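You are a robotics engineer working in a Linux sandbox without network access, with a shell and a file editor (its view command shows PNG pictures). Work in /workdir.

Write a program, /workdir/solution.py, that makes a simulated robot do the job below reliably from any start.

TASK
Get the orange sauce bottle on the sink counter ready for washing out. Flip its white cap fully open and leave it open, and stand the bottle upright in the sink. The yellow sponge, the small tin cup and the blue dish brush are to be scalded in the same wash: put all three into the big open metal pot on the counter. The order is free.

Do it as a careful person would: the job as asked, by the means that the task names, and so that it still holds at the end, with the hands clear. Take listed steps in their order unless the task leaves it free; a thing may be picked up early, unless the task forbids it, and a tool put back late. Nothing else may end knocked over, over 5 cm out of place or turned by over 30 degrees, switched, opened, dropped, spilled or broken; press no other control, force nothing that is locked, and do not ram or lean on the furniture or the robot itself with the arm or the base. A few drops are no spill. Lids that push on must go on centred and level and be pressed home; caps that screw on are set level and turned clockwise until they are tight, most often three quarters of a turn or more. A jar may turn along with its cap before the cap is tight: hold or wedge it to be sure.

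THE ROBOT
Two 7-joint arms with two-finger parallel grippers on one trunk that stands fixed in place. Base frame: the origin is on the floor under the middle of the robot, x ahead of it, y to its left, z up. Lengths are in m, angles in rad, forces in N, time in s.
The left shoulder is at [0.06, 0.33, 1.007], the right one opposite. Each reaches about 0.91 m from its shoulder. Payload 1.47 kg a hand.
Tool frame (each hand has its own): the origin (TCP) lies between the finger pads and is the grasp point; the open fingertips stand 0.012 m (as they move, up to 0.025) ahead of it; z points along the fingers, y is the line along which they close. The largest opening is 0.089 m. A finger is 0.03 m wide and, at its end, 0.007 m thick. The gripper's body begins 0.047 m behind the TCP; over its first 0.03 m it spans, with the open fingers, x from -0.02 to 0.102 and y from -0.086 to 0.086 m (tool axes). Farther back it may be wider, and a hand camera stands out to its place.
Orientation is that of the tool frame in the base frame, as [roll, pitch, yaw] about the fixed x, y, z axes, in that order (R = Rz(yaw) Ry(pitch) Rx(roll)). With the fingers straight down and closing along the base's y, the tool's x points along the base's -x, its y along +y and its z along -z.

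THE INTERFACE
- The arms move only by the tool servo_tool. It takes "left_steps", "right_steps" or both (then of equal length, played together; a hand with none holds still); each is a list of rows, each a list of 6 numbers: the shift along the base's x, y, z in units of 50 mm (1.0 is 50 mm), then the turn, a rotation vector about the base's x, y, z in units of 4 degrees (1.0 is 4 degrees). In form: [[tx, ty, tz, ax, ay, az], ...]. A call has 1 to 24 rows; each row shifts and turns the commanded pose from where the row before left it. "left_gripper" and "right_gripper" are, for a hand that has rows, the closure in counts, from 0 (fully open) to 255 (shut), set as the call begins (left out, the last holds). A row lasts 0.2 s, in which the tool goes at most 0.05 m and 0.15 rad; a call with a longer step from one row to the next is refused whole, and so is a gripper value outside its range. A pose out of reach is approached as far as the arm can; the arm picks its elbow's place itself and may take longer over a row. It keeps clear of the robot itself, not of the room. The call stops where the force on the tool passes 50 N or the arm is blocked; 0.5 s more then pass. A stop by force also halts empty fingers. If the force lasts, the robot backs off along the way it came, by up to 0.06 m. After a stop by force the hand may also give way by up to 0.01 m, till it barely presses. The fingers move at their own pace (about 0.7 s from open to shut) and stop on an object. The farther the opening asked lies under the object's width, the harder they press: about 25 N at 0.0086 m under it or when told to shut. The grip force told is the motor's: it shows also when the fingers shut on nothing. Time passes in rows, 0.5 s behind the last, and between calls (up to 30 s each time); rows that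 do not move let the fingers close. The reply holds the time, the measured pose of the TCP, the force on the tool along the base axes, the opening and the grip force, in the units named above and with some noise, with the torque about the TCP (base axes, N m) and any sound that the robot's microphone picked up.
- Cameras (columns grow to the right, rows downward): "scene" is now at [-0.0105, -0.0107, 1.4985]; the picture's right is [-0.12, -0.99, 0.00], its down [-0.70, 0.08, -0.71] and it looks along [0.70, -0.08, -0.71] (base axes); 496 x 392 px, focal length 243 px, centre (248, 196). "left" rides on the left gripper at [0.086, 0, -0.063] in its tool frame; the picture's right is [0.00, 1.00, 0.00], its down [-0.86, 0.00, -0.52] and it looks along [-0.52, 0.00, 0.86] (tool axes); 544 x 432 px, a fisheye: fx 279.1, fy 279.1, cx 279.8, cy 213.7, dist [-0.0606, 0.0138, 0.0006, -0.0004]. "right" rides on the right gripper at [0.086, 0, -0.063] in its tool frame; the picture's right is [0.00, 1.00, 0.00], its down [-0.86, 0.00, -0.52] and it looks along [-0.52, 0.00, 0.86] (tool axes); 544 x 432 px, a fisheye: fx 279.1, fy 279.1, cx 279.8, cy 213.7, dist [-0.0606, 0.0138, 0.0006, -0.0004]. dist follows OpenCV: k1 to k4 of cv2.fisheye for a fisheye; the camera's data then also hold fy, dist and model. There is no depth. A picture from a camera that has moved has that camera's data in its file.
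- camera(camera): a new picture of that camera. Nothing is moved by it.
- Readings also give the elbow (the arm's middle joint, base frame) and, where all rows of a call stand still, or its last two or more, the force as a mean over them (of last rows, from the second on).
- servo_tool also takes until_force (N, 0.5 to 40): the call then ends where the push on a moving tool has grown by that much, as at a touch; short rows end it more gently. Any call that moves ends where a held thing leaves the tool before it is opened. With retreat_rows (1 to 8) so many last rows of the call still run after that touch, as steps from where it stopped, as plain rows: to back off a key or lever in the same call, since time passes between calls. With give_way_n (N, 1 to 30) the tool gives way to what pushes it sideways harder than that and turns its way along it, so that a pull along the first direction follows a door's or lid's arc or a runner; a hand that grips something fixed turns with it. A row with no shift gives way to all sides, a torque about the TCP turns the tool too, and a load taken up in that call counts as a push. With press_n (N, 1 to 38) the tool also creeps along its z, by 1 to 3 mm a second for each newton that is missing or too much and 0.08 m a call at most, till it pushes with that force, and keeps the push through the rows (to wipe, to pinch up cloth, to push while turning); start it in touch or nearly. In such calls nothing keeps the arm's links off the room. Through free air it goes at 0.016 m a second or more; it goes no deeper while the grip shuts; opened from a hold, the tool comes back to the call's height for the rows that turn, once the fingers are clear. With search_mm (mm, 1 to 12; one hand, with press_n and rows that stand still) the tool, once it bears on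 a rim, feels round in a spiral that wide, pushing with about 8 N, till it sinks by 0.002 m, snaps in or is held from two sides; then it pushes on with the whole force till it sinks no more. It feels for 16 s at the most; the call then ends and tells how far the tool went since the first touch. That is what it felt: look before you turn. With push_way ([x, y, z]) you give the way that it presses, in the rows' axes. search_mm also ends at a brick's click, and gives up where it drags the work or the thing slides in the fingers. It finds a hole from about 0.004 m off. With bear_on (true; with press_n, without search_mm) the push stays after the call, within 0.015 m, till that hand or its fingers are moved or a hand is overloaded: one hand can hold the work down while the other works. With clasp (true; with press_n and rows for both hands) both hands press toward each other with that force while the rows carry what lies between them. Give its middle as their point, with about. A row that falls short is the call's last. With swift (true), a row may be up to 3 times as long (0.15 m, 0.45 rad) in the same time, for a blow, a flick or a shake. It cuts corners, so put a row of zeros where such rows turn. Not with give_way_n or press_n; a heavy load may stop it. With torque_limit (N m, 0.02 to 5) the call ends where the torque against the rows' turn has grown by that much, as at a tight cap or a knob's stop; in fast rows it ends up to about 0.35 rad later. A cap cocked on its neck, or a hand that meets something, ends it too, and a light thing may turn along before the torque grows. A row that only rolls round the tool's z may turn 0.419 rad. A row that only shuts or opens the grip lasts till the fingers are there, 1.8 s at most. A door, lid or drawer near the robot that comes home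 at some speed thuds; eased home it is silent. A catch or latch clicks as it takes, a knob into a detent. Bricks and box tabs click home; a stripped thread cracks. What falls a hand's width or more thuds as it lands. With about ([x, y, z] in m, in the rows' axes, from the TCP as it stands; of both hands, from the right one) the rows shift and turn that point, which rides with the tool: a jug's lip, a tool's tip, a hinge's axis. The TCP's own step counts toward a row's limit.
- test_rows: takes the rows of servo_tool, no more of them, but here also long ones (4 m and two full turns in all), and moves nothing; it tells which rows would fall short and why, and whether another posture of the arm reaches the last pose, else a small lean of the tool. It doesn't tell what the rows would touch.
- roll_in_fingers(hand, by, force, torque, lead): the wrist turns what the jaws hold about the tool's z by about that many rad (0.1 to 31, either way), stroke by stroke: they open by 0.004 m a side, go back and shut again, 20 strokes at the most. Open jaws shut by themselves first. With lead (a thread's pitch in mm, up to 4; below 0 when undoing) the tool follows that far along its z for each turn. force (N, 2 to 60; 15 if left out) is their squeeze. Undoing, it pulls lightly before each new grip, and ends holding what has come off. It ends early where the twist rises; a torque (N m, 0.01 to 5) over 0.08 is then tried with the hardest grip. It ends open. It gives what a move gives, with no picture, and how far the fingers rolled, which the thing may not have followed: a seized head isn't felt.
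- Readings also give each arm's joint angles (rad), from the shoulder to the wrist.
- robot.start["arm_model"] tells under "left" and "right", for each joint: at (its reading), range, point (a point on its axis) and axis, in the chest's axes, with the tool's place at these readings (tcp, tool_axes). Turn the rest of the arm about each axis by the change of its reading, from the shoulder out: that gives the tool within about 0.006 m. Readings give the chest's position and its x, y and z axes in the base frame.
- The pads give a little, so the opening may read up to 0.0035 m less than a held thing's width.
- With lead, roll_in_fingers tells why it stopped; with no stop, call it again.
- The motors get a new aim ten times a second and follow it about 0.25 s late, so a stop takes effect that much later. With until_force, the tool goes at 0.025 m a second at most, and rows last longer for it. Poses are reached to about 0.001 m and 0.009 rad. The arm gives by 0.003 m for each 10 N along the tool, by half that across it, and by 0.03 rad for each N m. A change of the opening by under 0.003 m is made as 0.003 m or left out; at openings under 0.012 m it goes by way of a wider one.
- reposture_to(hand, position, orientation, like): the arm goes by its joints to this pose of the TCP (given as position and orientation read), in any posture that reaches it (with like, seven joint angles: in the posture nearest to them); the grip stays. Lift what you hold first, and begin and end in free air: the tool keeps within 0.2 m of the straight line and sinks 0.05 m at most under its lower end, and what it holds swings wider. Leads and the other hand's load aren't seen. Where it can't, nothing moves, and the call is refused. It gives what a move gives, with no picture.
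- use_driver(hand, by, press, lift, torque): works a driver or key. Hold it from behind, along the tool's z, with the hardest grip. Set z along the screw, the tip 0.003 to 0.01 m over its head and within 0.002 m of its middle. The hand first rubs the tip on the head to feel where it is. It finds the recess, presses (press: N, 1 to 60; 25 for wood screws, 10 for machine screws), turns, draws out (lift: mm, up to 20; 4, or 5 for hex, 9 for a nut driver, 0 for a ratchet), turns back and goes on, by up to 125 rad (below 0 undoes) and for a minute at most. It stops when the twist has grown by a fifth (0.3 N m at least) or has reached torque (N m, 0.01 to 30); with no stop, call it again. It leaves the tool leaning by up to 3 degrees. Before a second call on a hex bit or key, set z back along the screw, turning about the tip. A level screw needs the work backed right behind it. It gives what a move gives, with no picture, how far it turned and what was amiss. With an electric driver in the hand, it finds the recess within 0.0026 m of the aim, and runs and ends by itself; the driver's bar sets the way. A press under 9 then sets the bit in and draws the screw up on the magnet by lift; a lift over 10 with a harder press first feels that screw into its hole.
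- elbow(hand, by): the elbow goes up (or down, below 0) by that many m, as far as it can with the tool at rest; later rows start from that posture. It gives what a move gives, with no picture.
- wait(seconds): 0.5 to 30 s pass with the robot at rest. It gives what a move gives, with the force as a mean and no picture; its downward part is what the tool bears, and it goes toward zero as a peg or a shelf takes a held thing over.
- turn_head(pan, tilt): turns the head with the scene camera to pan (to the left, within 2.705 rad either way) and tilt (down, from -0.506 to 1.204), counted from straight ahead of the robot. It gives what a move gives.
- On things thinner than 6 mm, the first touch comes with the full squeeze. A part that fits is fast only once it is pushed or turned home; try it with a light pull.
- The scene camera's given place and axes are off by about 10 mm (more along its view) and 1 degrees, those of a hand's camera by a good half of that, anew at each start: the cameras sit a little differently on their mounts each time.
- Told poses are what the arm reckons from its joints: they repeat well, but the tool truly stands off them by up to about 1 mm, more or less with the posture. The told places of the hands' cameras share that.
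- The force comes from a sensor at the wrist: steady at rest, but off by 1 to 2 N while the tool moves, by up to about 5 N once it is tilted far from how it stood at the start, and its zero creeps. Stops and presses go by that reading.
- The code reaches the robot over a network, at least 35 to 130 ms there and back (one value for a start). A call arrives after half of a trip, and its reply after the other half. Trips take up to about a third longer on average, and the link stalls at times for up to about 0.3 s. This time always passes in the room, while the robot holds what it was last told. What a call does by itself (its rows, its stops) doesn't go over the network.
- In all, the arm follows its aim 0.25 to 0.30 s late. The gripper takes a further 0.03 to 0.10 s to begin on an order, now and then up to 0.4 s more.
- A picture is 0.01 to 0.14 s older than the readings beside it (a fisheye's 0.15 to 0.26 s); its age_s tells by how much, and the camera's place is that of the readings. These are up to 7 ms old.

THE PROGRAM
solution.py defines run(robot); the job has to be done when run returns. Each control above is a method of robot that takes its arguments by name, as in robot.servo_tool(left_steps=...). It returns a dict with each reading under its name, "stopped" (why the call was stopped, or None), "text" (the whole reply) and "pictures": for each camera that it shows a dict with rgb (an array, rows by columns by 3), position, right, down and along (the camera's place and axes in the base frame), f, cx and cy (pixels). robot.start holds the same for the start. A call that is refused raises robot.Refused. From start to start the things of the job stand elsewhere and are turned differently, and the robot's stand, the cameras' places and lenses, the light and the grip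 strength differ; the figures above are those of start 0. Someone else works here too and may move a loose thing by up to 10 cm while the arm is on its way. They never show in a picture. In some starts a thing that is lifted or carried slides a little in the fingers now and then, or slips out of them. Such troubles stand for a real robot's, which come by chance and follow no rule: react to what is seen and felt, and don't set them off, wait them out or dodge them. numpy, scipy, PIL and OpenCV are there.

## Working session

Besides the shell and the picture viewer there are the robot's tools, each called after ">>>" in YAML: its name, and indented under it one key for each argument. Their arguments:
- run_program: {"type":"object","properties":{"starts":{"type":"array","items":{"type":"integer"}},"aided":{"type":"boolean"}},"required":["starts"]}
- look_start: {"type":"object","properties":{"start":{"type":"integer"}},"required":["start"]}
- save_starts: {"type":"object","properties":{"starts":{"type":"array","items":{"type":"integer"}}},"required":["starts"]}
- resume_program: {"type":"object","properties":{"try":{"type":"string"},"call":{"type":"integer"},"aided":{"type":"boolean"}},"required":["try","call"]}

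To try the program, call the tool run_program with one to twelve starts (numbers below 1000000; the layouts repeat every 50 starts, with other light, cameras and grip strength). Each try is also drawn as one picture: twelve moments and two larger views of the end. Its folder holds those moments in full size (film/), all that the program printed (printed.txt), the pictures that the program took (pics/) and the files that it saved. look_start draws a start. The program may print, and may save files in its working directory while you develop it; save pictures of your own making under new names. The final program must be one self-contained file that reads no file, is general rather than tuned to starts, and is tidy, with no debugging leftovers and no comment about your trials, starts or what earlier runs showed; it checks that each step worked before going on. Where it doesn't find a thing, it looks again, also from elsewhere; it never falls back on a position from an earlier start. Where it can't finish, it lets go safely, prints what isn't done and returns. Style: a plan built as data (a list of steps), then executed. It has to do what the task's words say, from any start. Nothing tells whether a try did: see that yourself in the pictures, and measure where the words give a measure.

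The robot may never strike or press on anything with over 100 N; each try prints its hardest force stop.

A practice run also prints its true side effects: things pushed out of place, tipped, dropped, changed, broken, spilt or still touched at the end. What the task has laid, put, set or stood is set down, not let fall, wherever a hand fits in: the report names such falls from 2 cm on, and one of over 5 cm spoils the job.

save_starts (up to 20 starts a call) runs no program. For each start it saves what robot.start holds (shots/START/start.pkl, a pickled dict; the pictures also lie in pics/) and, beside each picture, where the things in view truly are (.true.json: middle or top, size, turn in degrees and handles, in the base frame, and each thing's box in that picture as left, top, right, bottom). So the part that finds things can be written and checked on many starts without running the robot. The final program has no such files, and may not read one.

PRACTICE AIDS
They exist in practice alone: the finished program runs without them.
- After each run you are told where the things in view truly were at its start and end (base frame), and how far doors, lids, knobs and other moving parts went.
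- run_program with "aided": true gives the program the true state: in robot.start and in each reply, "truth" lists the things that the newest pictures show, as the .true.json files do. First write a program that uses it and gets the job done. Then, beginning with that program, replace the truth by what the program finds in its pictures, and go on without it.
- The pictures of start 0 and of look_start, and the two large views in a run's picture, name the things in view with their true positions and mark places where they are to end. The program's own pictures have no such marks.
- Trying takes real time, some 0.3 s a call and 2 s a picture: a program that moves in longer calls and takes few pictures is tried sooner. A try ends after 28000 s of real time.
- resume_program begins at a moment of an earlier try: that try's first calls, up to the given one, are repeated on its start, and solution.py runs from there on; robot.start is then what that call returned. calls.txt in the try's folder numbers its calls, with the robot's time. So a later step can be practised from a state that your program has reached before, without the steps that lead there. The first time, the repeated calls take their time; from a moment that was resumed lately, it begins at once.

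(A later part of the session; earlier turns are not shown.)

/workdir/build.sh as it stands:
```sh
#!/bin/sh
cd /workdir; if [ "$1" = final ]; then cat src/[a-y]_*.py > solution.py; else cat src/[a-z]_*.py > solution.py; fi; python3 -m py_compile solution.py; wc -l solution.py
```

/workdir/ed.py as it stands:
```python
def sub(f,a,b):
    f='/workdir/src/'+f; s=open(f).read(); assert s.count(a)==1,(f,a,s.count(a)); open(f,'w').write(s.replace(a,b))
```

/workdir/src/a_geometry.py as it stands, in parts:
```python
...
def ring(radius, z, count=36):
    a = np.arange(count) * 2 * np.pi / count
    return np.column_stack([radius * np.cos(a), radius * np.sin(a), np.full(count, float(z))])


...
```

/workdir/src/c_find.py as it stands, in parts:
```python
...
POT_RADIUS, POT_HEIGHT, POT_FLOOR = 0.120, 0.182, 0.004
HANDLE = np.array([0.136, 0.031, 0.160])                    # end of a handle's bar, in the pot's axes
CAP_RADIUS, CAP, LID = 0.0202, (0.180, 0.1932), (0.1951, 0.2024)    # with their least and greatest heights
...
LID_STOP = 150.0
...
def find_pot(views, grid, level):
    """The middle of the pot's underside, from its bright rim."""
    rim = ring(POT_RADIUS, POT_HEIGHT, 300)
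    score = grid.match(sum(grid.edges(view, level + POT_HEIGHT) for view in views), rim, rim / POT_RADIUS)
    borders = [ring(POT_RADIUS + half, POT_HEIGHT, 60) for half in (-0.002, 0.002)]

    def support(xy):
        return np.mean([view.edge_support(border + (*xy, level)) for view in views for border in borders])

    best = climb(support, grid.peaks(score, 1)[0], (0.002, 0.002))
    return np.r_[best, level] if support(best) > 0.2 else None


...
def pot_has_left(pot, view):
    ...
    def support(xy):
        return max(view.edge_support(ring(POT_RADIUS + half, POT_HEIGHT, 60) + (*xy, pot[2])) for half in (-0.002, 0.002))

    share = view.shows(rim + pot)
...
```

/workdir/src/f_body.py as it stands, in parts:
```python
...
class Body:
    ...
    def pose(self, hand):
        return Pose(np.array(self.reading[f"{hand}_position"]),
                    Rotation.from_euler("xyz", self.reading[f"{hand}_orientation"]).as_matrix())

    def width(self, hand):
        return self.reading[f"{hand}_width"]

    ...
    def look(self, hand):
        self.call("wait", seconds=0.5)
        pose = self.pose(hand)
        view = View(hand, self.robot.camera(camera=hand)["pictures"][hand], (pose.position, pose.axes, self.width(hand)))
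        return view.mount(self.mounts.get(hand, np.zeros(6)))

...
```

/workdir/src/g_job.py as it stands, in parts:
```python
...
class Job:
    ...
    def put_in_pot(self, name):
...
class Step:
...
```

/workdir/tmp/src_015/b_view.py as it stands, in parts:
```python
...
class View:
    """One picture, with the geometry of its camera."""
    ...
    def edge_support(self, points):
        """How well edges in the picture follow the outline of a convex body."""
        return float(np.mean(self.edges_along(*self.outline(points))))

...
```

```bash
cd /workdir; cat src/g_job.py; cat src/z_debug.py
```

```text
# ---------------------------------------------------------------- the job

COUNTER_HEIGHT = 0.83
SURVEY = {  # place of the hand; camera side, lean and where to
    "left": [((0.36, 0.40, 1.15), (0, 31, 0)), ((0.60, 0.42, 1.12), (0, 31, 0)), ((0.50, 0.30, 1.13), (80, 10, 0)),
             ((0.55, 0.15, 1.13), (-110, 10, -20)), ((0.50, 0.05, 1.15), (-25, 60, -25))],
    "right": [((0.36, -0.25, 1.15), (0, 31, 0)), ((0.58, -0.22, 1.10), (0, 31, 0)),
              ((0.48, -0.15, 1.10), (-70, 10, 20)), ((0.48, -0.22, 1.10), (80, 10, 0))],
}
ABOVE_ALL = 0.28                            # height over the counter at which the hand clears all things
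SEARCH = [(-0.12, 0.65), (0.08, 0.55), (-0.18, 0.35), (-0.18, 0.1), (0.08, 0.15), (-0.15, -0.15)]
RELAY = np.array([-0.21, 0.15, 0.0])        # where both hands reach well; all three from the sink's middle
SINK_PLACES = [(-0.035, 0.0), (-0.05, -0.03), (-0.045, 0.04), (-0.02, -0.08), (-0.02, 0.08)]


class Job:
    def __init__(self, robot):
        self.body, self.room = Body(robot), None
        self.surveyed = self.flipped = self.stood = False
        self.potted, self.doubted = set(), set()

    # ---- getting about

    def go(self, hand, goal, load=None):
        way = route(self.room, hand, self.body.pose(hand), goal, self.body.width(hand), load)
        if way is None:
            raise Trouble(f"no clear way for the {hand} arm")
        if load is None:
            self.body.follow(hand, way[1:])
        elif load.thing.name != "bottle":
            self.body.follow(hand, way[1:], 0.02, 5.0)
        elif self.body.follow(hand, way[1:], 0.005, 2.0, touch=3.0, loaded=True):
            raise Trouble("the bottle has touched something")

    def rise(self, hand):
        pose = self.body.pose(hand)
        climb_by = max(0.0, self.room.level + ABOVE_ALL - pose.position[2])
        self.body.follow(hand, [within_reach(hand, pose.shifted(climb_by * UP))], 0.02)

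    def park(self, hand):
        if self.body.pose(hand).distance(PARK[hand]) < 0.005:
            return
        try:
            if self.room is not None:
                self.go(hand, PARK[hand])
        except Trouble:
            self.rise(hand)
        self.body.reposture(hand, PARK[hand], FINGERS_DOWN)

    def use(self, hand):
        self.park(OTHER[hand])

    def nearer_hand(self, place):
        return "left" if place[1] > work_place(self.room)[1] + 0.05 else "right"

    # ---- looking

    def survey(self):
        body, views = self.body, []
        for hand in PARK:
            body.jaws(hand, OPEN)
        self.clear_hands()
        for hand, stations in SURVEY.items():
            for position, axes in stations:
                body.follow(hand, [Pose(np.array(position), hand_axes(*axes))])
                views.append(body.look(hand))
            body.follow(hand, [PARK[hand]])
            body.reposture(hand, PARK[hand], FINGERS_DOWN)
        if self.room is None:
            level, body.mounts = calibrate(views, COUNTER_HEIGHT)
            sink = find_sink(views, level)
            if sink is None:
                raise Trouble("the sink isn't seen")
        room = self.room or Room(sink)
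        pot = find_pot(views, room.grid(room.level), room.level)
        if pot is None:
            raise Trouble("the pot isn't seen")
        moved = 0.0 if room.pot is None else pot - room.pot
        room.things = {name: replace(room.things[name], position=room.things[name].position + moved)
                       for name in self.potted}
        room.pot, room.handles, self.room = pot, find_handles(pot, views), room
        for name in ("bottle", "brush", "sponge", "cup"):
            if name not in self.potted:
                self.note(room.find(name, views))
        self.search("bottle")
        self.surveyed = True

    def note(self, thing):
        if thing is not None:
            self.room.things[thing.name] = replace(thing, lid_angle=LID_STOP * (thing.name == "bottle" and self.flipped))

    def search(self, name):
        """Look for a thing from other places, if it hasn't been seen yet."""
        for place in self.room.sink + np.pad(SEARCH, ((0, 0), (0, 1))):
            if name not in self.room.things:
                views = self.views_round(self.nearer_hand(place), place, 0.4, 3, height=ABOVE_ALL)
                self.note(self.room.find(name, views) if views else None)

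    def known(self, name):
        self.search(name)
        if name not in self.room.things:
            raise Trouble(f"the {name} isn't seen")
        return self.room.things[name]

    def views_round(self, hand, target, distance, count, near=None, height=0.1):
        self.use(hand)
        views = []
        for pose in lookouts(self.room, hand, target, distance, near or self.body.pose(hand), count, height):
            self.go(hand, pose)
            views.append(self.body.look(hand))
        return views

    def confirm(self, name, views):
        """Make sure that the thing is still where it was seen, and refine its place."""
        if not views:
            raise Trouble(f"there is no place to look at the {name} from")
        known = self.room.things[name]
        thing = known.fitted(views)
        if (min(thing.certainty([view]) for view in views) < 0.8 * SHAPES[name].sure
                or np.linalg.norm(thing.position - known.position) > 0.012):
            raise Trouble(f"the {name} isn't where it was")
        self.room.things[name] = thing
        return thing

    def watch(self, view, target):
        """Make sure that what stands round the target hasn't been moved."""
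        room = self.room
        gone = [name for name, thing in room.things.items()
                if name != target and name not in self.potted and view.shows(thing.points()) > 0.9
                and np.linalg.norm(thing.position - room.things[target].position) < 0.25
                and room.views_of(thing, [view]) and thing.fitted([view]).certainty([view]) < 0.7 * SHAPES[name].sure]
        if pot_has_left(room.pot, view):
            gone.append("pot")
        for name in set(gone) - self.doubted:
            self.doubted.add(name)
            raise Trouble(f"the {name} isn't where it was")

    # ---- taking and setting down

    def take(self, hand, load):
        """Look at the thing once more from close by and grip it; return the force on the empty hand."""
        body, name = self.body, load.thing.name
        grip = GRIPS[name]
        body.jaws(hand, grip.opening)
        hover = within_reach(hand, load.pose_for(load.thing).backed(HOVER))
        views = self.views_round(hand, load.thing.position + SHAPES[name].level * UP, 0.3, 1, hover)
        self.confirm(name, views)
        self.watch(views[0], name)
        self.go(hand, hover)
        views.append(body.look(hand))
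        grasp = load.pose_for(self.confirm(name, views))
        mark, empty = len(body.trail[hand]), body.force(hand)
        body.follow(hand, [within_reach(hand, grasp.backed(0.8 * HOVER))])
        touched = body.follow(hand, [grasp], 0.005, touch=4.0)
        problem = f"the fingers met something on their way to the {name}"
        if not touched or body.pose(hand).distance(grasp) < 0.006:
            for squeeze in (grip.squeeze, 0.85 * grip.squeeze):
                body.jaws(hand, squeeze)
                if self.holds(hand, name):
                    return empty
            problem = f"the fingers missed the {name}"
        body.jaws(hand, grip.opening)
        body.retrace(hand, mark)
        raise Trouble(problem)

    def holds(self, hand, name):
        least, greatest = GRIPS[name].widths
        return least < self.body.width(hand) < greatest and self.body.squeezes(hand)

    def bears(self, hand, name, empty):
        """Whether the thing hangs in the fingers. The bottle may slip down and stand with its cap still in them."""
        return self.holds(hand, name) and (name != "bottle" or (empty - self.body.force(hand))[2] > BOTTLE_WEIGHT / 2)

    def lower(self, hand, way, early):
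        """Follow the way down till the load is borne, which may be early by so much."""
        body, bottom = self.body, way[-1]
        touched = (body.follow(hand, [*way[:-1], bottom.shifted(0.012 * UP)], 0.005, touch=3.0, loaded=True)
                   or body.follow(hand, [bottom.shifted(-0.012 * UP)], 0.002, touch=3.0))
        if not touched or body.pose(hand).position[2] - bottom.position[2] > early:
            raise Trouble("the load didn't come to rest where it should")

    def let_go(self, hand, name, mark):
        """Open the fingers and draw them back; out of the pot along the trail, which entered it at mark."""
        body = self.body
        body.jaws(hand, GRIPS[name].opening)
        if self.room.from_pot(body.pose(hand).position[None])[0] < 0.03:
            body.retrace(hand, mark)
        else:
            body.follow(hand, [within_reach(hand, body.pose(hand).backed(HOVER))], 0.015)

    def carry(self, hand, load, way, early=0.02):
        """Take the thing, set it down at the end of the way and draw back; put it back if that fails."""
        body, room, name = self.body, self.room, load.thing.name
        empty = self.take(hand, load)
        origin = body.pose(hand)
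        body.trail[hand].clear()
        lifted = above = 0
        try:
            body.follow(hand, [origin.shifted(LIFT * UP)], 0.005)
            lifted = above = len(body.trail[hand])
            if self.bears(hand, name, empty):
                self.go(hand, way[0], load)
            above = len(body.trail[hand])
            if not self.bears(hand, name, empty):
                raise Trouble(f"the {name} has slipped")
            if name != "bottle" and pot_has_left(room.pot, body.look(hand)) and "pot" not in self.doubted:
                self.doubted.add("pot")
                raise Trouble("the pot isn't where it was")
            self.lower(hand, way, early)
        except Trouble:
            if self.bears(hand, name, empty):
                body.retrace(hand, lifted)
                body.follow(hand, [origin.shifted(-0.005 * UP)], 0.002, touch=3.0)
            self.let_go(hand, name, above)
            raise
        thing, rest = (load.carried_by(pose)[0] for pose in (body.pose(hand), way[-1]))
        level = room.level + POT_FLOOR if room.in_pot(thing) else rest.position[2]
        room.things[name] = replace(thing, position=np.r_[thing.position[:2], level])
        self.let_go(hand, name, above)

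    def shift(self, name, spots, suits=lambda spot: True):
        """Move a thing to the first of the spots that suits it and that a hand can bring it to."""
        room, thing = self.room, self.known(name)
        first = self.nearer_hand(thing.position)
        for hand in (first, OTHER[first]):
            loads = [Load.of(thing, pose) for pose, _ in grasps(room, hand, thing, True)[:16]]
            for spot in spots:
                plan = next(filter(None, (plan_for_spot(room, hand, load, spot) for load in loads)), None)
                if plan and suits(spot):
                    self.carry(hand, *plan)
                    return True
        return False

    # ---- the three things for the pot

    def bring_near(self, name):
        """Set the thing down where the left hand can take it well."""
        room, thing = self.room, self.known(name)
        wish = thing.position if grasps(room, "left", thing) else room.sink + RELAY
        for tolerance in (12, 30):
            spots = (spot for spot in islice(free_spots(room, thing, GRIPS[name].yaws, wish), 400)
                     if np.linalg.norm(spot.position - thing.position) > 0.03 and easy_to_take(room, spot, tolerance))
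            if self.shift(name, list(islice(spots, 24)), partial(plan_for_pot, room)):
                return
        raise Blocked(f"neither hand can move the {name} to a better place")

    def look_into_pot(self, name):
        views = self.views_round("left", self.room.pot + POT_FLOOR * UP, 0.42, 2, height=ABOVE_ALL)
        return any(seen_in_pot(name, self.room.pot, view) for view in views)

    def put_in_pot(self, name):
        room = self.room
        if name not in room.things and self.look_into_pot(name):
            room.things[name] = Thing(name, room.pot + POT_FLOOR * UP, 0.0)
        else:
            plan = plan_for_pot(room, self.known(name))
            if plan is None:
                self.bring_near(name)
                plan = plan_for_pot(room, self.known(name))
            if plan is None:
                raise Trouble(f"no way into the pot for the {name}")
            self.carry("left", *plan, early=0.04)
            if not (seen_in_pot(name, room.pot, self.body.look("left")) or self.look_into_pot(name)):
                raise Trouble(f"the {name} isn't seen in the pot")
        self.potted.add(name)

    # ---- the bottle

    def read_cap(self):
        cap = self.known("bottle").position + CAP[0] * UP
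        views = self.views_round(self.nearer_hand(cap), cap, 0.2, 3)
        self.room.things["bottle"] = cap_as_seen(self.confirm("bottle", views), views)
        return self.room.things["bottle"]

    def bottle_to_work(self):
        room = self.room
        spots = islice(free_spots(room, room.things["bottle"], [WORK_YAW], work_place(room)), 200)
        if not self.shift("bottle", [spot for spot in spots if ready_to_flip(room, spot)][:10]):
            raise Blocked("the bottle can't be brought between the hands")

    @contextmanager
    def level_hand(self, hand, pose, opening):
        """Bend the wrist back for work from the side, starting at a pose; afterwards leave by that pose."""
        body = self.body
        body.jaws(hand, opening)
        body.reposture(hand, pose, FINGERS_LEVEL[hand])
        try:
            yield
        finally:
            body.jaws(hand, opening)
            back = body.pose(hand).backed(SIDE_HOVER if hand == "left" else 0.015)
            body.follow(hand, [back, back.shifted((pose.position - back.position) * UP), pose], 0.015)
            body.reposture(hand, PARK[hand], FINGERS_DOWN)

    def hold_bottle(self):
        body = self.body
        views = [body.look("left")]
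        body.follow("left", [side_hold(self.confirm("bottle", views))[1]], 0.015)
        _, beside, hold = side_hold(self.confirm("bottle", [*views, body.look("left")]))
        body.follow("left", [beside])
        if body.follow("left", [hold], 0.005, touch=3.0) or not 0.046 < body.jaws("left", 0.0) < 0.054:
            raise Trouble("the left hand missed the bottle")

    def snap_lid(self, press):
        """Find the cap by touch, and slide the fingertips up it, pressed against it, till its tab has given way."""
        body, bottle = self.body, self.room.things["bottle"]
        frame = bottle.frame()

        def edge():
            return frame.to_tool(body.pose("right").to_room(UPPER_EDGE))

        body.follow("right", [flip_pose(bottle, *stage) for stage in (FLIP_ABOVE, FLIP_START)], 0.015, 4.0)
        rest = body.force("right")
        if not body.follow("right", [flip_pose(bottle, 0.012, *FLIP_START[1:])], 0.001, touch=2.0):
            raise Trouble("the fingers didn't find the cap")
        self.room.things["bottle"] = replace(bottle, position=frame.to_room(np.array([edge()[0] - 0.019, 0.0, 0.0])))
        for _ in range(25):
            push, _, lift = (body.force("right") - rest) @ frame.axes * (1, 1, -1)
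            if edge()[2] > LID[1] + 0.002 and lift < 5.0:
                return
            if lift > 40.0:
                break
            inward = np.clip(0.0003 * (press - push), -0.002, 0.002)
            body.follow("right", [body.pose("right").shifted(frame.axes @ (-inward, 0.0, 0.003))], 0.002)
        body.follow("right", [flip_pose(bottle, *FLIP_START)], 0.002)
        raise Trouble("the lid doesn't give way")

    def swing_lid(self):
        """Push the loose lid over, and tell whether it was felt at its stop."""
        body, bottle = self.body, self.room.things["bottle"]
        body.follow("right", [*(flip_pose(bottle, *stage) for stage in FLIP_PATH), lid_pose(bottle, 100)], 0.003, 2.0)
        rest = body.force("right")
        for angle in range(120, 172, 4):
            body.follow("right", [lid_pose(bottle, angle)], 0.002)
            felt = (rest - body.force("right")) @ bottle.frame().axes @ turn((0, -1, 0), angle) @ UP > 2.5
            if felt:
                break
        body.follow("right", [lid_pose(bottle, 100)], 0.005)
        return felt

    def flip_lid(self):
        for press in (6.0, 9.0, 12.0):
            self.snap_lid(press)
            if self.swing_lid():
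                self.room.things["bottle"].lid_angle = LID_STOP
                return
        raise Trouble("the lid wasn't felt at its stop")

    def open_cap(self):
        things = self.room.things
        if not ready_to_flip(self.room, self.read_cap()):
            self.bottle_to_work()
        self.clear_hands()
        with self.level_hand("left", side_hold(things["bottle"])[0], OPEN):
            self.hold_bottle()
            with self.level_hand("right", flip_pose(things["bottle"], *FLIP_ABOVE), 0.0):
                self.flip_lid()
        self.body.jaws("right", OPEN)
        if self.read_cap().lid_angle < LID_STOP - 18:
            raise Trouble("the lid isn't fully open")
        self.flipped, self.stood = True, False

    def stand_in_sink(self):
        room, bottle = self.room, self.known("bottle")
        if bottle.position[2] > room.level - BASIN_DEPTH / 2:
            floor = room.sink - BASIN_DEPTH * UP
            spots = [replace(bottle, position=floor + (x, y, 0), yaw=bottle.yaw + angle)
                     for angle in (-25, 0, 25, -90, 90) for x, y in SINK_PLACES]
            if not self.shift("bottle", spots):
                self.bottle_to_work()
                raise Trouble("the bottle couldn't be brought into the sink from where it stood")
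        self.flipped &= self.read_cap().lid_angle > LID_STOP - 30
        self.stood = True

    def clear_hands(self):
        for hand in PARK:
            self.park(hand)


@dataclass
class Step:
    title: str
    action: Callable
    is_done: Callable


PLAN = [
    Step("look round", Job.survey, lambda job: job.surveyed),
    *(Step(f"put the {name} into the pot", partial(Job.put_in_pot, name=name), lambda job, name=name: name in job.potted)
      for name in ("sponge", "cup", "brush")),
    Step("flip the cap fully open", Job.open_cap, lambda job: job.flipped),
    Step("stand the bottle in the sink", Job.stand_in_sink, lambda job: job.stood),
    Step("take the hands away", Job.clear_hands,
         lambda job: all(job.body.pose(hand).distance(PARK[hand]) < 0.02 for hand in PARK)),
]
ATTEMPTS = 4
ROUNDS = 40


def run(robot):
    """Always do the first step that isn't done. A blocked step waits till another one has changed the room;
    after any other trouble, the room is looked at anew."""
    job, failures, waiting = Job(robot), Counter(), []
    for _ in range(ROUNDS):
        step = next((step for step in PLAN
                     if not step.is_done(job) and failures[step.title] < ATTEMPTS and step not in waiting), None)
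        if step is None or failures[PLAN[0].title] == ATTEMPTS:
            break
        try:
            step.action(job)
            waiting.clear()
        except Trouble as trouble:
            print(f"Trouble in the step '{step.title}': {trouble}")
            failures[step.title] += 1
            if isinstance(trouble, Blocked):
                waiting.append(step)
            else:
                job.surveyed = False
    for step in PLAN[1:]:
        if not step.is_done(job):
            print(f"Not done: {step.title}")


import pickle as _pk, time as _tm, traceback as _tb
np.set_printoptions(suppress=True, linewidth=200, precision=4)
_N = [0]
_LOG = open('log.txt', 'w')
def log(*a): print(*a, file=_LOG, flush=True)
def _d(h, p): return f"{p.position.round(4)} side {p.camera_side():.0f} turn {wrist_turn(h,p):.0f} lean {np.degrees(p.lean()[:2]).round()} reach {spare_reach(h,p):.3f}"
def _t(t): return f"{t.name} {t.position.round(4)} yaw {t.yaw:.1f} lid {t.lid_angle:.0f}"
_look = Body.look
def look(self, hand):
    v = _look(self, hand); _N[0] += 1
    _pk.dump({k: x for k, x in v.__dict__.items() if k != 'maps'}, open(f'v{_N[0]:02d}.pkl', 'wb'))
    log(f'  view {_N[0]} {hand}')
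    return v
Body.look = look
_call = Body.call
def call(self, control, **a):
    r = _call(self, control, **a); R = self.reading
    h = a.get('hand') or ('left' if 'left_steps' in a else 'right' if 'right_steps' in a else None)
    if h:
        extra = [l for l in R['text'].split('\n') if not l.startswith(('left', 'right', 'chest', 'head', 'clock'))]
        log(f"  {R['clock']:.1f} {control[:5]} {h} n={len(a.get(h+'_steps', []))} g={a.get(h+'_gripper')} u={a.get('until_force')} -> {_d(h, self.pose(h))} F {R[h+'_wrist_force']} w {R[h+'_width']} gf {R[h+'_grasp_force']} q {np.round(R[h+'_joint angles'],2)}", *[e[:150] for e in extra])
    return r
Body.call = call
_force = Body.force
def force(self, hand):
    f = _force(self, hand); log('  force', hand, f); return f
Body.force = force
_survey = Job.survey
def survey(self):
    t = _tm.time(); _survey(self); r = self.room
    log('SURVEY sink', r.sink, 'pot', r.pot - r.sink, {k: np.round(v * 1000, 1) for k, v in self.body.mounts.items()}, round(_tm.time() - t))
    for x in r.things.values(): log('   ', _t(x), 'rel', (x.position - r.sink).round(3))
    print('survey', round(self.body.reading['clock']), r.sink[:2].round(2), *[f"{k[:2]} {(x.position - r.sink).round(3)[:2]} {x.yaw:.0f}" for k, x in r.things.items() if k not in self.potted])
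Job.survey = survey
_confirm = Job.confirm
def confirm(self, name, views):
    if not views: return _confirm(self, name, views)
    k = self.room.things[name]; t = k.fitted(views)
    log('CONFIRM', _t(t), 'shift', ((t.position - k.position) * 1000).round(1), round(wrap(t.yaw - k.yaw), 1), 'cert', [round(t.certainty([v]), 2) for v in views])
    return _confirm(self, name, views)
Job.confirm = confirm
_watch = Job.watch
def watch(self, view, target):
    r = self.room
    log('WATCH', [(n, round(view.shows(t.points()), 2), bool(r.views_of(t, [view])), round(t.fitted([view]).certainty([view]), 2)) for n, t in r.things.items() if n != target and n not in self.potted])
    return _watch(self, view, target)
Job.watch = watch
_cap = cap_as_seen
def cap_as_seen(b, views):
    r = _cap(b, views)
    log('CAP', _t(r), 'tab', [round(tab_support(replace(r, yaw=r.yaw + h), [v]), 1) for v in views for h in (0, 180)])
    print('cap', round(r.yaw), r.lid_angle)
    return r
_carry = Job.carry
def carry(self, hand, load, way, *a, **k):
    log('CARRY', hand, _t(load.thing), '\n    grasp', _d(hand, load.pose_for(load.thing)), '\n    end', _d(hand, way[-1]), 'tilt', round(load.carried_by(way[-1])[1]))
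    _carry(self, hand, load, way, *a, **k)
    log('SET', _t(self.room.things[load.thing.name]))
Job.carry = carry
PLAN[0].action = Job.survey
_sip = seen_in_pot
def seen_in_pot(*a):
    r = _sip(*a); log('INPOT', a[0], r); return r
_phl = pot_has_left
def pot_has_left(*a):
    r = _phl(*a); log('POTLEFT', r); return r
_init = Trouble.__init__
def init(self, *a):
    _init(self, *a); log('TROUBLE', *a)
Trouble.__init__ = init
_run = run
def run(robot):
    t = _tm.time()
    try: _run(robot)
    except Exception: log(_tb.format_exc()); print(_tb.format_exc()[-900:])
    print('real', round(_tm.time() - t), 'views', _N[0])
```

```bash
cd /workdir; ./build.sh final; python3 -m pyflakes solution.py 2>&1 | head; awk 'length > 120 {print FILENAME": "FNR": "length}' src/[a-g]*.py
python3 - <<'E'
import ast,re,collections
s=open('/workdir/solution.py').read()
t=ast.parse(s)
names=set()
for n in ast.walk(t):
    if isinstance(n,(ast.FunctionDef,ast.ClassDef)): names.add(n.name)
    if isinstance(n,ast.Name) and isinstance(n.ctx,ast.Store): names.add(n.id)
    if isinstance(n,ast.alias): names.add(n.asname or n.name)
    if isinstance(n,ast.arg): names.add(n.arg)
for n in sorted(names):
    if len(re.findall(r'\b'+re.escape(n)+r'\b',s))<2: print('once:',n)
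E
./build.sh
```

```text
1552 solution.py
python3.13: No module named pyflakes
src/c_find.py: 152: 122
src/f_body.py: 49: 121
src/g_job.py: 92: 121
src/g_job.py: 391: 121
1630 solution.py
```

```bash
cd /workdir; cat ed.py; python3 - <<'E'
from ed import sub
sub('src/c_find.py','''        return max(view.edge_support(ring(POT_RADIUS + half, POT_HEIGHT, 60) + (*xy, pot[2])) for half in (-0.002, 0.002))
''','''        return max(view.edge_support(border + (*xy, pot[2])) for border in RIM_BORDERS)
''')
sub('src/c_find.py','''    borders = [ring(POT_RADIUS + half, POT_HEIGHT, 60) for half in (-0.002, 0.002)]

    def support(xy):
        return np.mean([view.edge_support(border + (*xy, level)) for view in views for border in borders])
''','''
    def support(xy):
        return np.mean([view.edge_support(border + (*xy, level)) for view in views for border in RIM_BORDERS])
''')
sub('src/c_find.py','''HANDLE = np.array(''','''RIM_BORDERS = [ring(POT_RADIUS + half, POT_HEIGHT, 60) for half in (-0.002, 0.002)]
HANDLE = np.array(''')
sub('src/f_body.py','''        pose = self.pose(hand)
        view = View(hand, self.robot.camera(camera=hand)["pictures"][hand], (pose.position, pose.axes, self.width(hand)))
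''','''        pose, picture = self.pose(hand), self.robot.camera(camera=hand)["pictures"][hand]
        view = View(hand, picture, (pose.position, pose.axes, self.width(hand)))
''')
sub('src/g_job.py','''            self.room.things[thing.name] = replace(thing, lid_angle=LID_STOP * (thing.name == "bottle" and self.flipped))
''','''            is_open = thing.name == "bottle" and self.flipped
            self.room.things[thing.name] = replace(thing, lid_angle=LID_STOP if is_open else 0.0)
''')
sub('src/g_job.py','''    *(Step(f"put the {name} into the pot", partial(Job.put_in_pot, name=name), lambda job, name=name: name in job.potted)
      for name in ("sponge", "cup", "brush")),
''','''    Step("put the sponge into the pot", lambda job: job.put_in_pot("sponge"), lambda job: "sponge" in job.potted),
    Step("put the cup into the pot", lambda job: job.put_in_pot("cup"), lambda job: "cup" in job.potted),
    Step("put the brush into the pot", lambda job: job.put_in_pot("brush"), lambda job: "brush" in job.potted),
''')
E
awk 'length > 120 {print FILENAME": "FNR": "length}' src/[a-g]*.py; ./build.sh
```

```text
def sub(f,a,b):
    f='/workdir/src/'+f; s=open(f).read(); assert s.count(a)==1,(f,a,s.count(a)); open(f,'w').write(s.replace(a,b))
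src/c_find.py: 152: 122
src/f_body.py: 49: 121
src/g_job.py: 92: 121
src/g_job.py: 391: 121
1630 solution.pyTraceback (most recent call last):
  File "<stdin>", line 2, in <module>
  File "/workdir/ed.py", line 2, in sub
    f='/workdir/src/'+f; s=open(f).read(); assert s.count(a)==1,(f,a,s.count(a)); open(f,'w').write(s.replace(a,b))
                           ~~~~^^^
FileNotFoundError: [Errno 2] No such file or directory: '/workdir/src/src/c_find.py'
```

```bash
cd /workdir; python3 - <<'E'
from ed import sub
sub('c_find.py','''        return max(view.edge_support(ring(POT_RADIUS + half, POT_HEIGHT, 60) + (*xy, pot[2])) for half in (-0.002, 0.002))
''','''        return max(view.edge_support(border + (*xy, pot[2])) for border in RIM_BORDERS)
''')
sub('c_find.py','''    borders = [ring(POT_RADIUS + half, POT_HEIGHT, 60) for half in (-0.002, 0.002)]

    def support(xy):
        return np.mean([view.edge_support(border + (*xy, level)) for view in views for border in borders])
''','''
    def support(xy):
        return np.mean([view.edge_support(border + (*xy, level)) for view in views for border in RIM_BORDERS])
''')
sub('c_find.py','''HANDLE = np.array(''','''RIM_BORDERS = [ring(POT_RADIUS + half, POT_HEIGHT, 60) for half in (-0.002, 0.002)]
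HANDLE = np.array(''')
sub('f_body.py','''        pose = self.pose(hand)
        view = View(hand, self.robot.camera(camera=hand)["pictures"][hand], (pose.position, pose.axes, self.width(hand)))
''','''        pose, picture = self.pose(hand), self.robot.camera(camera=hand)["pictures"][hand]
        view = View(hand, picture, (pose.position, pose.axes, self.width(hand)))
''')
sub('g_job.py','''            self.room.things[thing.name] = replace(thing, lid_angle=LID_STOP * (thing.name == "bottle" and self.flipped))
''','''            is_open = thing.name == "bottle" and self.flipped
            self.room.things[thing.name] = replace(thing, lid_angle=LID_STOP if is_open else 0.0)
''')
sub('g_job.py','''    *(Step(f"put the {name} into the pot", partial(Job.put_in_pot, name=name), lambda job, name=name: name in job.potted)
      for name in ("sponge", "cup", "brush")),
''','''    Step("put the sponge into the pot", lambda job: job.put_in_pot("sponge"), lambda job: "sponge" in job.potted),
    Step("put the cup into the pot", lambda job: job.put_in_pot("cup"), lambda job: "cup" in job.potted),
    Step("put the brush into the pot", lambda job: job.put_in_pot("brush"), lambda job: "brush" in job.potted),
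''')
E
awk 'length > 120 {print FILENAME": "FNR": "length}' src/[a-g]*.py; ./build.sh; grep -n partial solution.py
```

```text
1632 solution.py
4:from functools import lru_cache, partial
1375:            if self.shift(name, list(islice(spots, 24)), partial(plan_for_pot, room)):
```

>>> run_program:
  starts: [163,251,62,7,104,218]

```text
start 163: the program ran to its end; ended at 619 s after 324 calls; force stops 0; side effects: none; picture: runs/022_start163/film.png
truly, at the start (base frame, m): 
truly, at the end (base frame, m): burger sauce bottle flip lid middle [0.722, -0.209, 0.908], turned to 150.0 degrees (shut 0.0, open 150.0); burger sauce bottle middle [0.684, -0.222, 0.802], turned -72.0 degrees; stock pot middle [0.727, 0.135, 0.92], turned -50.0 degrees; printed tea towel middle [0.614, 0.5, 0.831], its own corners [[0.514, 0.342, 0.831], [0.522, 0.343, 0.833], [0.497, 0.64, 0.833], [0.497, 0.639, 0.831]], 52% lying open; tap spout middle [0.75, -0.438, 1.177], turned to 0.0 degrees (shut -45.0, open 45.0); kitchen tap middle [0.75, -0.412, 1.04], turned to -0.0 degrees (shut 0.0, open 180.0)
truly, parts that move: burger sauce bottle flip lid turns from 0 (shut) to 150 (open) degrees: -0 at the start, -0 to 150 on the way, 150 at the end; tap spout turns from -45 (shut) to 45 (open) degrees: 0 at the start, 0 to 0 on the way, 0 at the end; kitchen tap turns from 0 (shut) to 180 (open) degrees: -0 at the start, -0 to -0 on the way, -0 at the end
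survey 60 [ 0.72 -0.23] bo [-0.232  0.504] 165 br [-0.208  0.273] 90 sp [-0.187 -0.217] 61 cu [-0.031  0.542] 0
Trouble in the step 'put the cup into the pot': the left arm didn't get there: stopped in row 6 (left hand): the held thing left the tool; the commanded pose is now the measured one
survey 267 [ 0.72 -0.23] bo [-0.232  0.504] 165 br [-0.208  0.273] 90 cu [-0.012  0.682] 0
cap -14 0.0
cap -136 153.0
cap -161 156.0
real 1222 views 50

start 251: the program ran to its end; ended at 601 s after 316 calls; force stops 0; side effects: none; picture: runs/022_start251/film.png
truly, at the start (base frame, m): 
truly, at the end (base frame, m): burger sauce bottle flip lid middle [0.773, -0.167, 0.908], turned to 150.0 degrees (shut 0.0, open 150.0); burger sauce bottle middle [0.734, -0.174, 0.802], turned -79.0 degrees; stock pot middle [0.777, 0.185, 0.92], turned -50.0 degrees
truly, parts that move: burger sauce bottle flip lid turns from 0 (shut) to 150 (open) degrees: -0 at the start, -0 to 150 on the way, 150 at the end; kitchen tap turns from 0 (shut) to 180 (open) degrees: -0 at the start, -0 to -0 on the way, -0 at the end; tap spout turns from -45 (shut) to 45 (open) degrees: 0 at the start, 0 to 0 on the way, 0 at the end
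survey 60 [ 0.77 -0.18] bo [-0.219  0.461] 171 br [-0.206  0.273] 90 sp [-0.188 -0.215] -119 cu [-0.027  0.544] 0
Trouble in the step 'put the brush into the pot': the brush isn't where it was
survey 308 [ 0.77 -0.18] bo [-0.219  0.461] 172 br [-0.22   0.219] 90
cap 174 0.0
cap -143 150.0
cap -171 153.0
real 1134 views 50

start 62: the program ran to its end; ended at 1026 s after 603 calls; force stops 0; side effects: dish brush on the floor; dish brush was dropped, not set down; dish brush was let fall 89 cm into its place; picture: runs/022_start62/film.png
truly, at the start (base frame, m): 
truly, at the end (base frame, m): burger sauce bottle flip lid middle [0.622, -0.264, 0.908], turned to 150.0 degrees (shut 0.0, open 150.0); burger sauce bottle middle [0.584, -0.274, 0.802], turned -75.0 degrees; stock pot middle [0.627, 0.085, 0.92], turned -50.0 degrees; dish brush middle [0.261, -0.008, 0.047], turned -129.0 degrees; tap spout middle [0.65, -0.488, 1.177], turned to 0.0 degrees (shut -45.0, open 45.0); printed tea towel middle [0.514, 0.45, 0.831], its own corners [[0.414, 0.292, 0.831], [0.422, 0.293, 0.833], [0.397, 0.59, 0.833], [0.397, 0.589, 0.831]], 52% lying open; kitchen tap middle [0.65, -0.462, 1.04], turned to -0.0 degrees (shut 0.0, open 180.0)
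truly, parts that move: burger sauce bottle flip lid turns from 0 (shut) to 150 (open) degrees: -0 at the start, -0 to 150 on the way, 150 at the end; tap spout turns from -45 (shut) to 45 (open) degrees: 0 at the start, 0 to 0 on the way, 0 at the end; kitchen tap turns from 0 (shut) to 180 (open) degrees: -0 at the start, -0 to -0 on the way, -0 at the end
survey 59 [ 0.62 -0.28] bo [-0.224  0.485] -174 br [-0.208  0.272] 91 sp [-0.187 -0.22 ] 59 cu [-0.03   0.541] 0
Trouble in the step 'put the brush into the pot': the left arm didn't get there: stopped in row 8 (left hand): the held thing left the tool; the commanded pose is now the measured one
survey 298 [ 0.62 -0.28] bo [-0.224  0.485] -175
Trouble in the step 'put the brush into the pot': the brush isn't seen
survey 454 [ 0.62 -0.28] bo [-0.224  0.485] -174
Trouble in the step 'put the brush into the pot': the brush isn't seen
survey 612 [ 0.62 -0.28] bo [-0.224  0.485] -174
Trouble in the step 'put the brush into the pot': the brush isn't seen
survey 770 [ 0.62 -0.28] bo [-0.224  0.485] -174
cap 7 0.0
cap -138 147.0
cap -163 153.0
Not done: put the brush into the pot
real 1898 views 133

start 7: the program ran to its end; ended at 508 s after 269 calls; force stops 0; side effects: none; picture: runs/022_start7/film.png
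truly, at the start (base frame, m): 
truly, at the end (base frame, m): burger sauce bottle flip lid middle [0.671, -0.313, 0.908], turned to 150.0 degrees (shut 0.0, open 150.0); burger sauce bottle middle [0.634, -0.326, 0.802], turned -70.0 degrees; stock pot middle [0.677, 0.035, 0.92], turned -50.0 degrees; dish brush middle [0.676, 0.039, 0.906], turned 54.0 degrees; printed tea towel middle [0.564, 0.4, 0.831], its own corners [[0.464, 0.242, 0.831], [0.472, 0.243, 0.833], [0.447, 0.54, 0.833], [0.447, 0.539, 0.831]], 52% lying open; tap spout middle [0.7, -0.538, 1.177], turned to 0.0 degrees (shut -45.0, open 45.0); kitchen tap middle [0.7, -0.512, 1.04], turned to -0.0 degrees (shut 0.0, open 180.0)
truly, parts that move: burger sauce bottle flip lid turns from 0 (shut) to 150 (open) degrees: -0 at the start, -0 to 150 on the way, 150 at the end; tap spout turns from -45 (shut) to 45 (open) degrees: 0 at the start, 0 to 0 on the way, 0 at the end; kitchen tap turns from 0 (shut) to 180 (open) degrees: -0 at the start, -0 to -0 on the way, -0 at the end
survey 61 [ 0.67 -0.33] bo [-0.233  0.468] 177 br [-0.207  0.273] 90 sp [-0.188 -0.222] 58 cu [-0.029  0.544] 0
cap -179 0.0
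cap -136 153.0
cap -158 156.0
real 1004 views 39

start 104: the program ran to its end; ended at 580 s after 320 calls; force stops 0; side effects: none; picture: runs/022_start104/film.png
truly, at the start (base frame, m): 
truly, at the end (base frame, m): burger sauce bottle flip lid middle [0.62, -0.215, 0.908], turned to 150.0 degrees (shut 0.0, open 150.0); burger sauce bottle middle [0.583, -0.226, 0.802], turned -74.0 degrees; stock pot middle [0.627, 0.135, 0.92], turned -50.0 degrees; dish brush middle [0.629, 0.133, 0.906], turned -33.0 degrees; tap spout middle [0.65, -0.438, 1.177], turned to 0.0 degrees (shut -45.0, open 45.0); kitchen tap middle [0.65, -0.412, 1.04], turned to -0.0 degrees (shut 0.0, open 180.0); printed tea towel middle [0.514, 0.5, 0.831], its own corners [[0.414, 0.342, 0.831], [0.422, 0.343, 0.833], [0.397, 0.64, 0.833], [0.397, 0.639, 0.831]], 52% lying open
truly, parts that move: burger sauce bottle flip lid turns from 0 (shut) to 150 (open) degrees: -0 at the start, -0 to 150 on the way, 150 at the end; tap spout turns from -45 (shut) to 45 (open) degrees: 0 at the start, 0 to 0 on the way, 0 at the end; kitchen tap turns from 0 (shut) to 180 (open) degrees: -0 at the start, -0 to -0 on the way, -0 at the end
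survey 59 [ 0.62 -0.23] bo [-0.188  0.505] -90 br [-0.224  0.285] -87 sp [-0.188 -0.216] 60 cu [-0.028  0.543] 0
Trouble in the step 'put the brush into the pot': the brush isn't where it was
survey 285 [ 0.62 -0.23] bo [-0.188  0.505] -90 br [-0.196  0.189] -86
cap -88 0.0
cap -139 141.0
cap -164 150.0
real 1099 views 50

start 218: the program ran to its end; ended at 618 s after 315 calls; force stops 0; side effects: none; picture: runs/022_start218/film.png
truly, at the start (base frame, m): 
truly, at the end (base frame, m): burger sauce bottle flip lid middle [0.672, -0.266, 0.908], turned to 150.0 degrees (shut 0.0, open 150.0); burger sauce bottle middle [0.633, -0.275, 0.802], turned -77.0 degrees; stock pot middle [0.677, 0.085, 0.92], turned -50.0 degrees; dish brush middle [0.677, 0.087, 0.905], turned -118.0 degrees; printed tea towel middle [0.564, 0.45, 0.831], its own corners [[0.464, 0.292, 0.831], [0.472, 0.293, 0.833], [0.447, 0.59, 0.833], [0.447, 0.589, 0.831]], 52% lying open; tap spout middle [0.7, -0.488, 1.177], turned to 0.0 degrees (shut -45.0, open 45.0); kitchen tap middle [0.7, -0.462, 1.04], turned to -0.0 degrees (shut 0.0, open 180.0)
truly, parts that move: burger sauce bottle flip lid turns from 0 (shut) to 150 (open) degrees: -0 at the start, -0 to 150 on the way, 150 at the end; tap spout turns from -45 (shut) to 45 (open) degrees: 0 at the start, 0 to 0 on the way, 0 at the end; kitchen tap turns from 0 (shut) to 180 (open) degrees: -0 at the start, -0 to -0 on the way, -0 at the end
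survey 60 [ 0.67 -0.28] bo [-0.186  0.505] 88 br [-0.221  0.228] 91 sp [-0.185 -0.219] 59 cu [-0.027  0.543] 0
Trouble in the step 'put the brush into the pot': the brush isn't where it was
survey 309 [ 0.67 -0.28] bo [-0.186  0.505] -94 br [-0.211  0.153] 91
cap -91 0.0
cap -140 153.0
cap -167 135.0
real 1159 views 50
```

```bash
cd /workdir; cat lg.sh; grep -n "CARRY\|TROUBLE" runs/022_start62/log.txt | head -20; n=$(grep -n "CARRY left brush" runs/022_start62/log.txt | head -1 | cut -d: -f1); sed -n "$n,$((n+45))p" runs/022_start62/log.txt | cut -c1-260
```

```text
#!/bin/sh
# usage: lg.sh run from to
sed -e 's/np.float64//g' -e 's/ g=None//' -e 's/ u=None//' -e 's/  */ /g' -e 's/ reach / r /' -e 's/ servo / /' -e 's/ q \[[^]]*\]//' -e 's/stopped in row \([0-9]*\) ([a-z]* hand): the force on the tool changed.*/TOUCH \1/' /workdir/runs/$1/log.txt | awk '/SURVEY/{s=1} s' | sed -n "${2:-1},${3:-400}p" | cut -c1-230
33:CARRY right sponge [ 0.4328 -0.4961  0.8299] yaw 59.1 lid 0 
59:CARRY left sponge [ 0.4091 -0.1925  0.8299] yaw 89.7 lid 0 
91:CARRY left cup [0.5897 0.2652 0.8299] yaw 0.0 lid 0 
120:CARRY left brush [ 0.4122 -0.0036  0.8299] yaw 90.5 lid 0 
138:TROUBLE the left arm didn't get there: stopped in row 8 (left hand): the held thing left the tool; the commanded pose is now the measured one
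217:TROUBLE the brush isn't seen
294:TROUBLE the brush isn't seen
371:TROUBLE the brush isn't seen
411:CARRY left bottle [0.3938 0.2088 0.8299] yaw 7.2 lid 0 
521:CARRY right bottle [0.4334 0.0197 0.8299] yaw -138.4 lid 147 
CARRY left brush [ 0.4122 -0.0036  0.8299] yaw 90.5 lid 0 
    grasp [ 0.4123 -0.0101  0.8641] side 91 turn 142 lean [30.  0.] reach 0.115 
    end [0.629  0.086  0.9181] side 60 turn 84 lean [ 4. -2.] reach 0.075 tilt 26
  219.7 servo left n=1 g=97 u=None -> [0.6059 0.0413 1.0782] side 63 turn 84 lean [-19.  10.] reach 0.013 F [-0.4, 0.7, 0.3] w 0.0547 gf 0.1 q [ 0.41  0.61 -0.13  0.92  0.44  1.68  1.43]
  222.3 servo left n=9 g=None u=None -> [ 0.3984 -0.0587  1.0597] side 76 turn 132 lean [21. -5.] reach 0.057 F [-0.1, 0.5, 0.1] w 0.0547 gf 0.0 q [ 1.08  0.36 -0.12  1.31 -0.25  1.73  2.29]
  view 21 left
CONFIRM brush [ 0.4097 -0.0035  0.8299] yaw 89.9 lid 0 shift [-2.6  0.1  0. ] -0.6 cert [np.float64(0.61)]
WATCH [('bottle', 0.11, False, 0.3)]
POTLEFT False
  225.5 servo left n=5 g=None u=None -> [ 0.4135 -0.0452  0.9244] side 91 turn 144 lean [30.  0.] reach 0.071 F [-0.2, 0.3, 0.1] w 0.0547 gf 0.1 q [ 1.07  0.56 -0.15  1.41 -0.22  1.61  2.54]
  view 22 left
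CONFIRM brush [ 0.4104 -0.003   0.8299] yaw 89.8 lid 0 shift [0.7 0.4 0. ] -0.1 cert [np.float64(0.58), np.float64(0.58)]
  force left [-0.11  0.37  0.1 ]
  228.9 servo left n=1 g=None u=None -> [ 0.4101 -0.0374  0.9133] side 90 turn 143 lean [30. -0.] reach 0.085 F [0.3, 0.6, 0.2] w 0.0547 gf 0.1 q [ 1.07  0.52 -0.15  1.5  -0.24  1.55  2.55]
  231.9 servo left n=12 g=None u=4.0 -> [ 0.4103 -0.0099  0.8636] side 90 turn 141 lean [30.  0.] reach 0.117 F [0.1, 0.3, 0.1] w 0.0547 gf 0.0 q [ 1.05  0.5  -0.16  1.67 -0.25  1.4   2.56]
  233.1 servo left n=1 g=255 u=None -> [ 0.4104 -0.01    0.8634] side 90 turn 141 lean [30.  0.] reach 0.115 F [0.0, 0.2, 0.3] w 0.0209 gf 28.5 q [ 1.04  0.51 -0.16  1.67 -0.24  1.4   2.55]
  234.6 servo left n=4 g=None u=None -> [ 0.4103 -0.0093  0.8788] side 90 turn 141 lean [30.  0.] reach 0.113 F [0.0, 0.4, -0.7] w 0.0209 gf 27.8 q [ 1.05  0.48 -0.16  1.66 -0.24  1.43  2.54]
  236.7 servo left n=24 g=None u=None -> [ 0.3845 -0.0202  1.0214] side 90 turn 144 lean [30.  0.] reach 0.072 F [0.1, 0.2, -0.1] w 0.0 gf 21.7 q [ 1.09  0.37 -0.14  1.42 -0.25  1.79  2.51] stopped in row 8 (left hand): the held thing left the tool; the comman
TROUBLE the left arm didn't get there: stopped in row 8 (left hand): the held thing left the tool; the commanded pose is now the measured one
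  237.9 servo left n=1 g=97 u=None -> [ 0.3844 -0.0202  1.0211] side 90 turn 144 lean [30.  0.] reach 0.072 F [0.2, 0.4, 0.2] w 0.0547 gf 0.0 q [ 1.09  0.37 -0.14  1.41 -0.25  1.79  2.51] heard: thud, thud
  239.5 servo left n=5 g=None u=None -> [ 0.3844 -0.0548  1.0821] side 90 turn 146 lean [30.  0.] reach 0.018 F [0.1, 0.4, 0.0] w 0.0553 gf 0.1 q [ 1.1   0.54 -0.14  0.98 -0.24  2.05  2.46]
  240.7 servo left n=1 g=0 u=None -> [ 0.3844 -0.0548  1.082 ] side 90 turn 146 lean [30.  0.] reach 0.018 F [0.1, 0.4, -0.1] w 0.0887 gf 0.1 q [ 1.1   0.55 -0.14  0.98 -0.24  2.05  2.46]
  241.6 servo right n=1 g=0 u=None -> [ 0.3198 -0.4002  1.1699] side 0 turn 24 lean [ -0. -31.] reach 0.290 F [-0.1, 0.2, 0.0] w 0.0887 gf 0.1 q [-0.03 -1.11 -0.17  2.42 -0.08  1.29 -0.15]
  246.0 servo left n=19 g=None u=None -> [0.3605 0.3992 1.1502] side 0 turn -19 lean [  0. -31.] reach 0.300 F [0.0, 0.7, 0.1] w 0.0887 gf 0.0 q [ 1.02 -1.35 -0.48  2.37 -0.85  1.59  0.58]
  248.0 repos left n=0 g=None u=None -> [0.3597 0.3999 1.1501] side -0 turn -20 lean [ -0. -31.] reach 0.299 F [0.0, 0.4, 0.1] w 0.0887 gf 0.1 q [-0.04 -1.   -0.17  2.45 -0.06  1.15 -0.16]
  248.8 servo left n=1 g=None u=None -> [0.3606 0.3999 1.1499] side 0 turn -19 lean [  0. -31.] reach 0.301 F [0.1, 0.5, 0.1] w 0.0887 gf 0.0 q [-0.04 -1.   -0.17  2.46 -0.06  1.14 -0.15]
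  view 23 left
  252.5 servo left n=9 g=None u=None -> [0.5999 0.4197 1.1197] side 0 turn -11 lean [  0. -31.] reach 0.182 F [0.0, 0.3, -0.2] w 0.0887 gf 0.1 q [ 0.08 -0.16 -0.25  1.98  0.07  0.78 -0.22]
  view 24 left
  257.2 servo left n=15 g=None u=None -> [0.5007 0.2998 1.1306] side 80 turn 84 lean [  0. -10.] reach 0.160 F [-0.1, 0.3, 0.3] w 0.0887 gf 0.0 q [-0.   -0.25  0.07  1.88  0.    1.34  1.45]
  view 25 left
  263.8 servo left n=24 g=None u=None -> [0.5437 0.1727 1.1309] side -83 turn -65 lean [-3. -9.] reach 0.111 F [-0.1, 0.5, 0.1] w 0.0887 gf 0.1 q [ 0.26 -0.02  0.05  1.64 -0.    1.36 -1.13]
  265.2 servo left n=4 g=None u=None -> [0.5501 0.15   1.1296] side -110 turn -90 lean [ -3. -10.] reach 0.104 F [0.0, 0.5, 0.3] w 0.0887 gf 0.0 q [ 0.28  0.02  0.07  1.6  -0.    1.34 -1.56]
  view 26 left
  271.0 servo left n=20 g=None u=None -> [0.5005 0.0501 1.1498] side -25 turn 11 lean [-25. -54.] reach 0.301 F [-0.7, 0.2, 0.2] w 0.0887 gf 0.1 q [ 0.12 -0.45  0.45  2.45  0.2   0.07  0.01]
  view 27 left
  275.5 servo left n=13 g=None u=None -> [0.3596 0.4003 1.1501] side 0 turn -20 lean [ -0. -31.] reach 0.301 F [0.1, 0.3, 0.1] w 0.0887 gf 0.1 q [-0.09 -1.   -0.14  2.46 -0.01  1.14 -0.2 ]
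  276.4 repos left n=0 g=None u=None -> [0.3598 0.3999 1.15  ] side -0 turn -20 lean [ -0. -31.] reach 0.301 F [-0.1, 0.4, 0.0] w 0.0887 gf 0.0 q [-0.04 -1.   -0.16  2.46 -0.05  1.14 -0.16]
  278.2 servo right n=6 g=None u=None -> [ 0.3604 -0.2498  1.1496] side 0 turn -22 lean [ -0. -31.] reach 0.297 F [0.0, 0.2, 0.0] w 0.0887 gf 0.1 q [ 0.02 -0.99  0.2   2.44  0.09  1.14  0.16]
  view 28 right
  281.6 servo right n=8 g=None u=None -> [ 0.5801 -0.2197  1.1014] side -0 turn -15 lean [ -0. -31.] reach 0.204 F [-0.2, 0.4, 0.2] w 0.0887 gf 0.1 q [-0.13 -0.22  0.35  2.08 -0.07  0.74  0.27]
  view 29 right
  286.2 servo right n=14 g=None u=None -> [ 0.4808 -0.1497  1.1004] side -70 turn -93 lean [  4. -10.] reach 0.172 F [-0.1, -0.2, -0.8] w 0.0887 gf 0.1 q [-0.19 -0.25  0.52  1.93  0.13  1.25  1.52]
  view 30 right
  292.4 servo right n=22 g=None u=None -> [ 0.4809 -0.2201  1.1005] side 80 turn 64 lean [ -0. -10.] reach 0.186 F [-0.1, 0.1, -0.4] w 0.0887 gf 0.1 q [ 0.11 -0.29  0.15  2.   -0.01  1.25 -1.14]
  view 31 right
```

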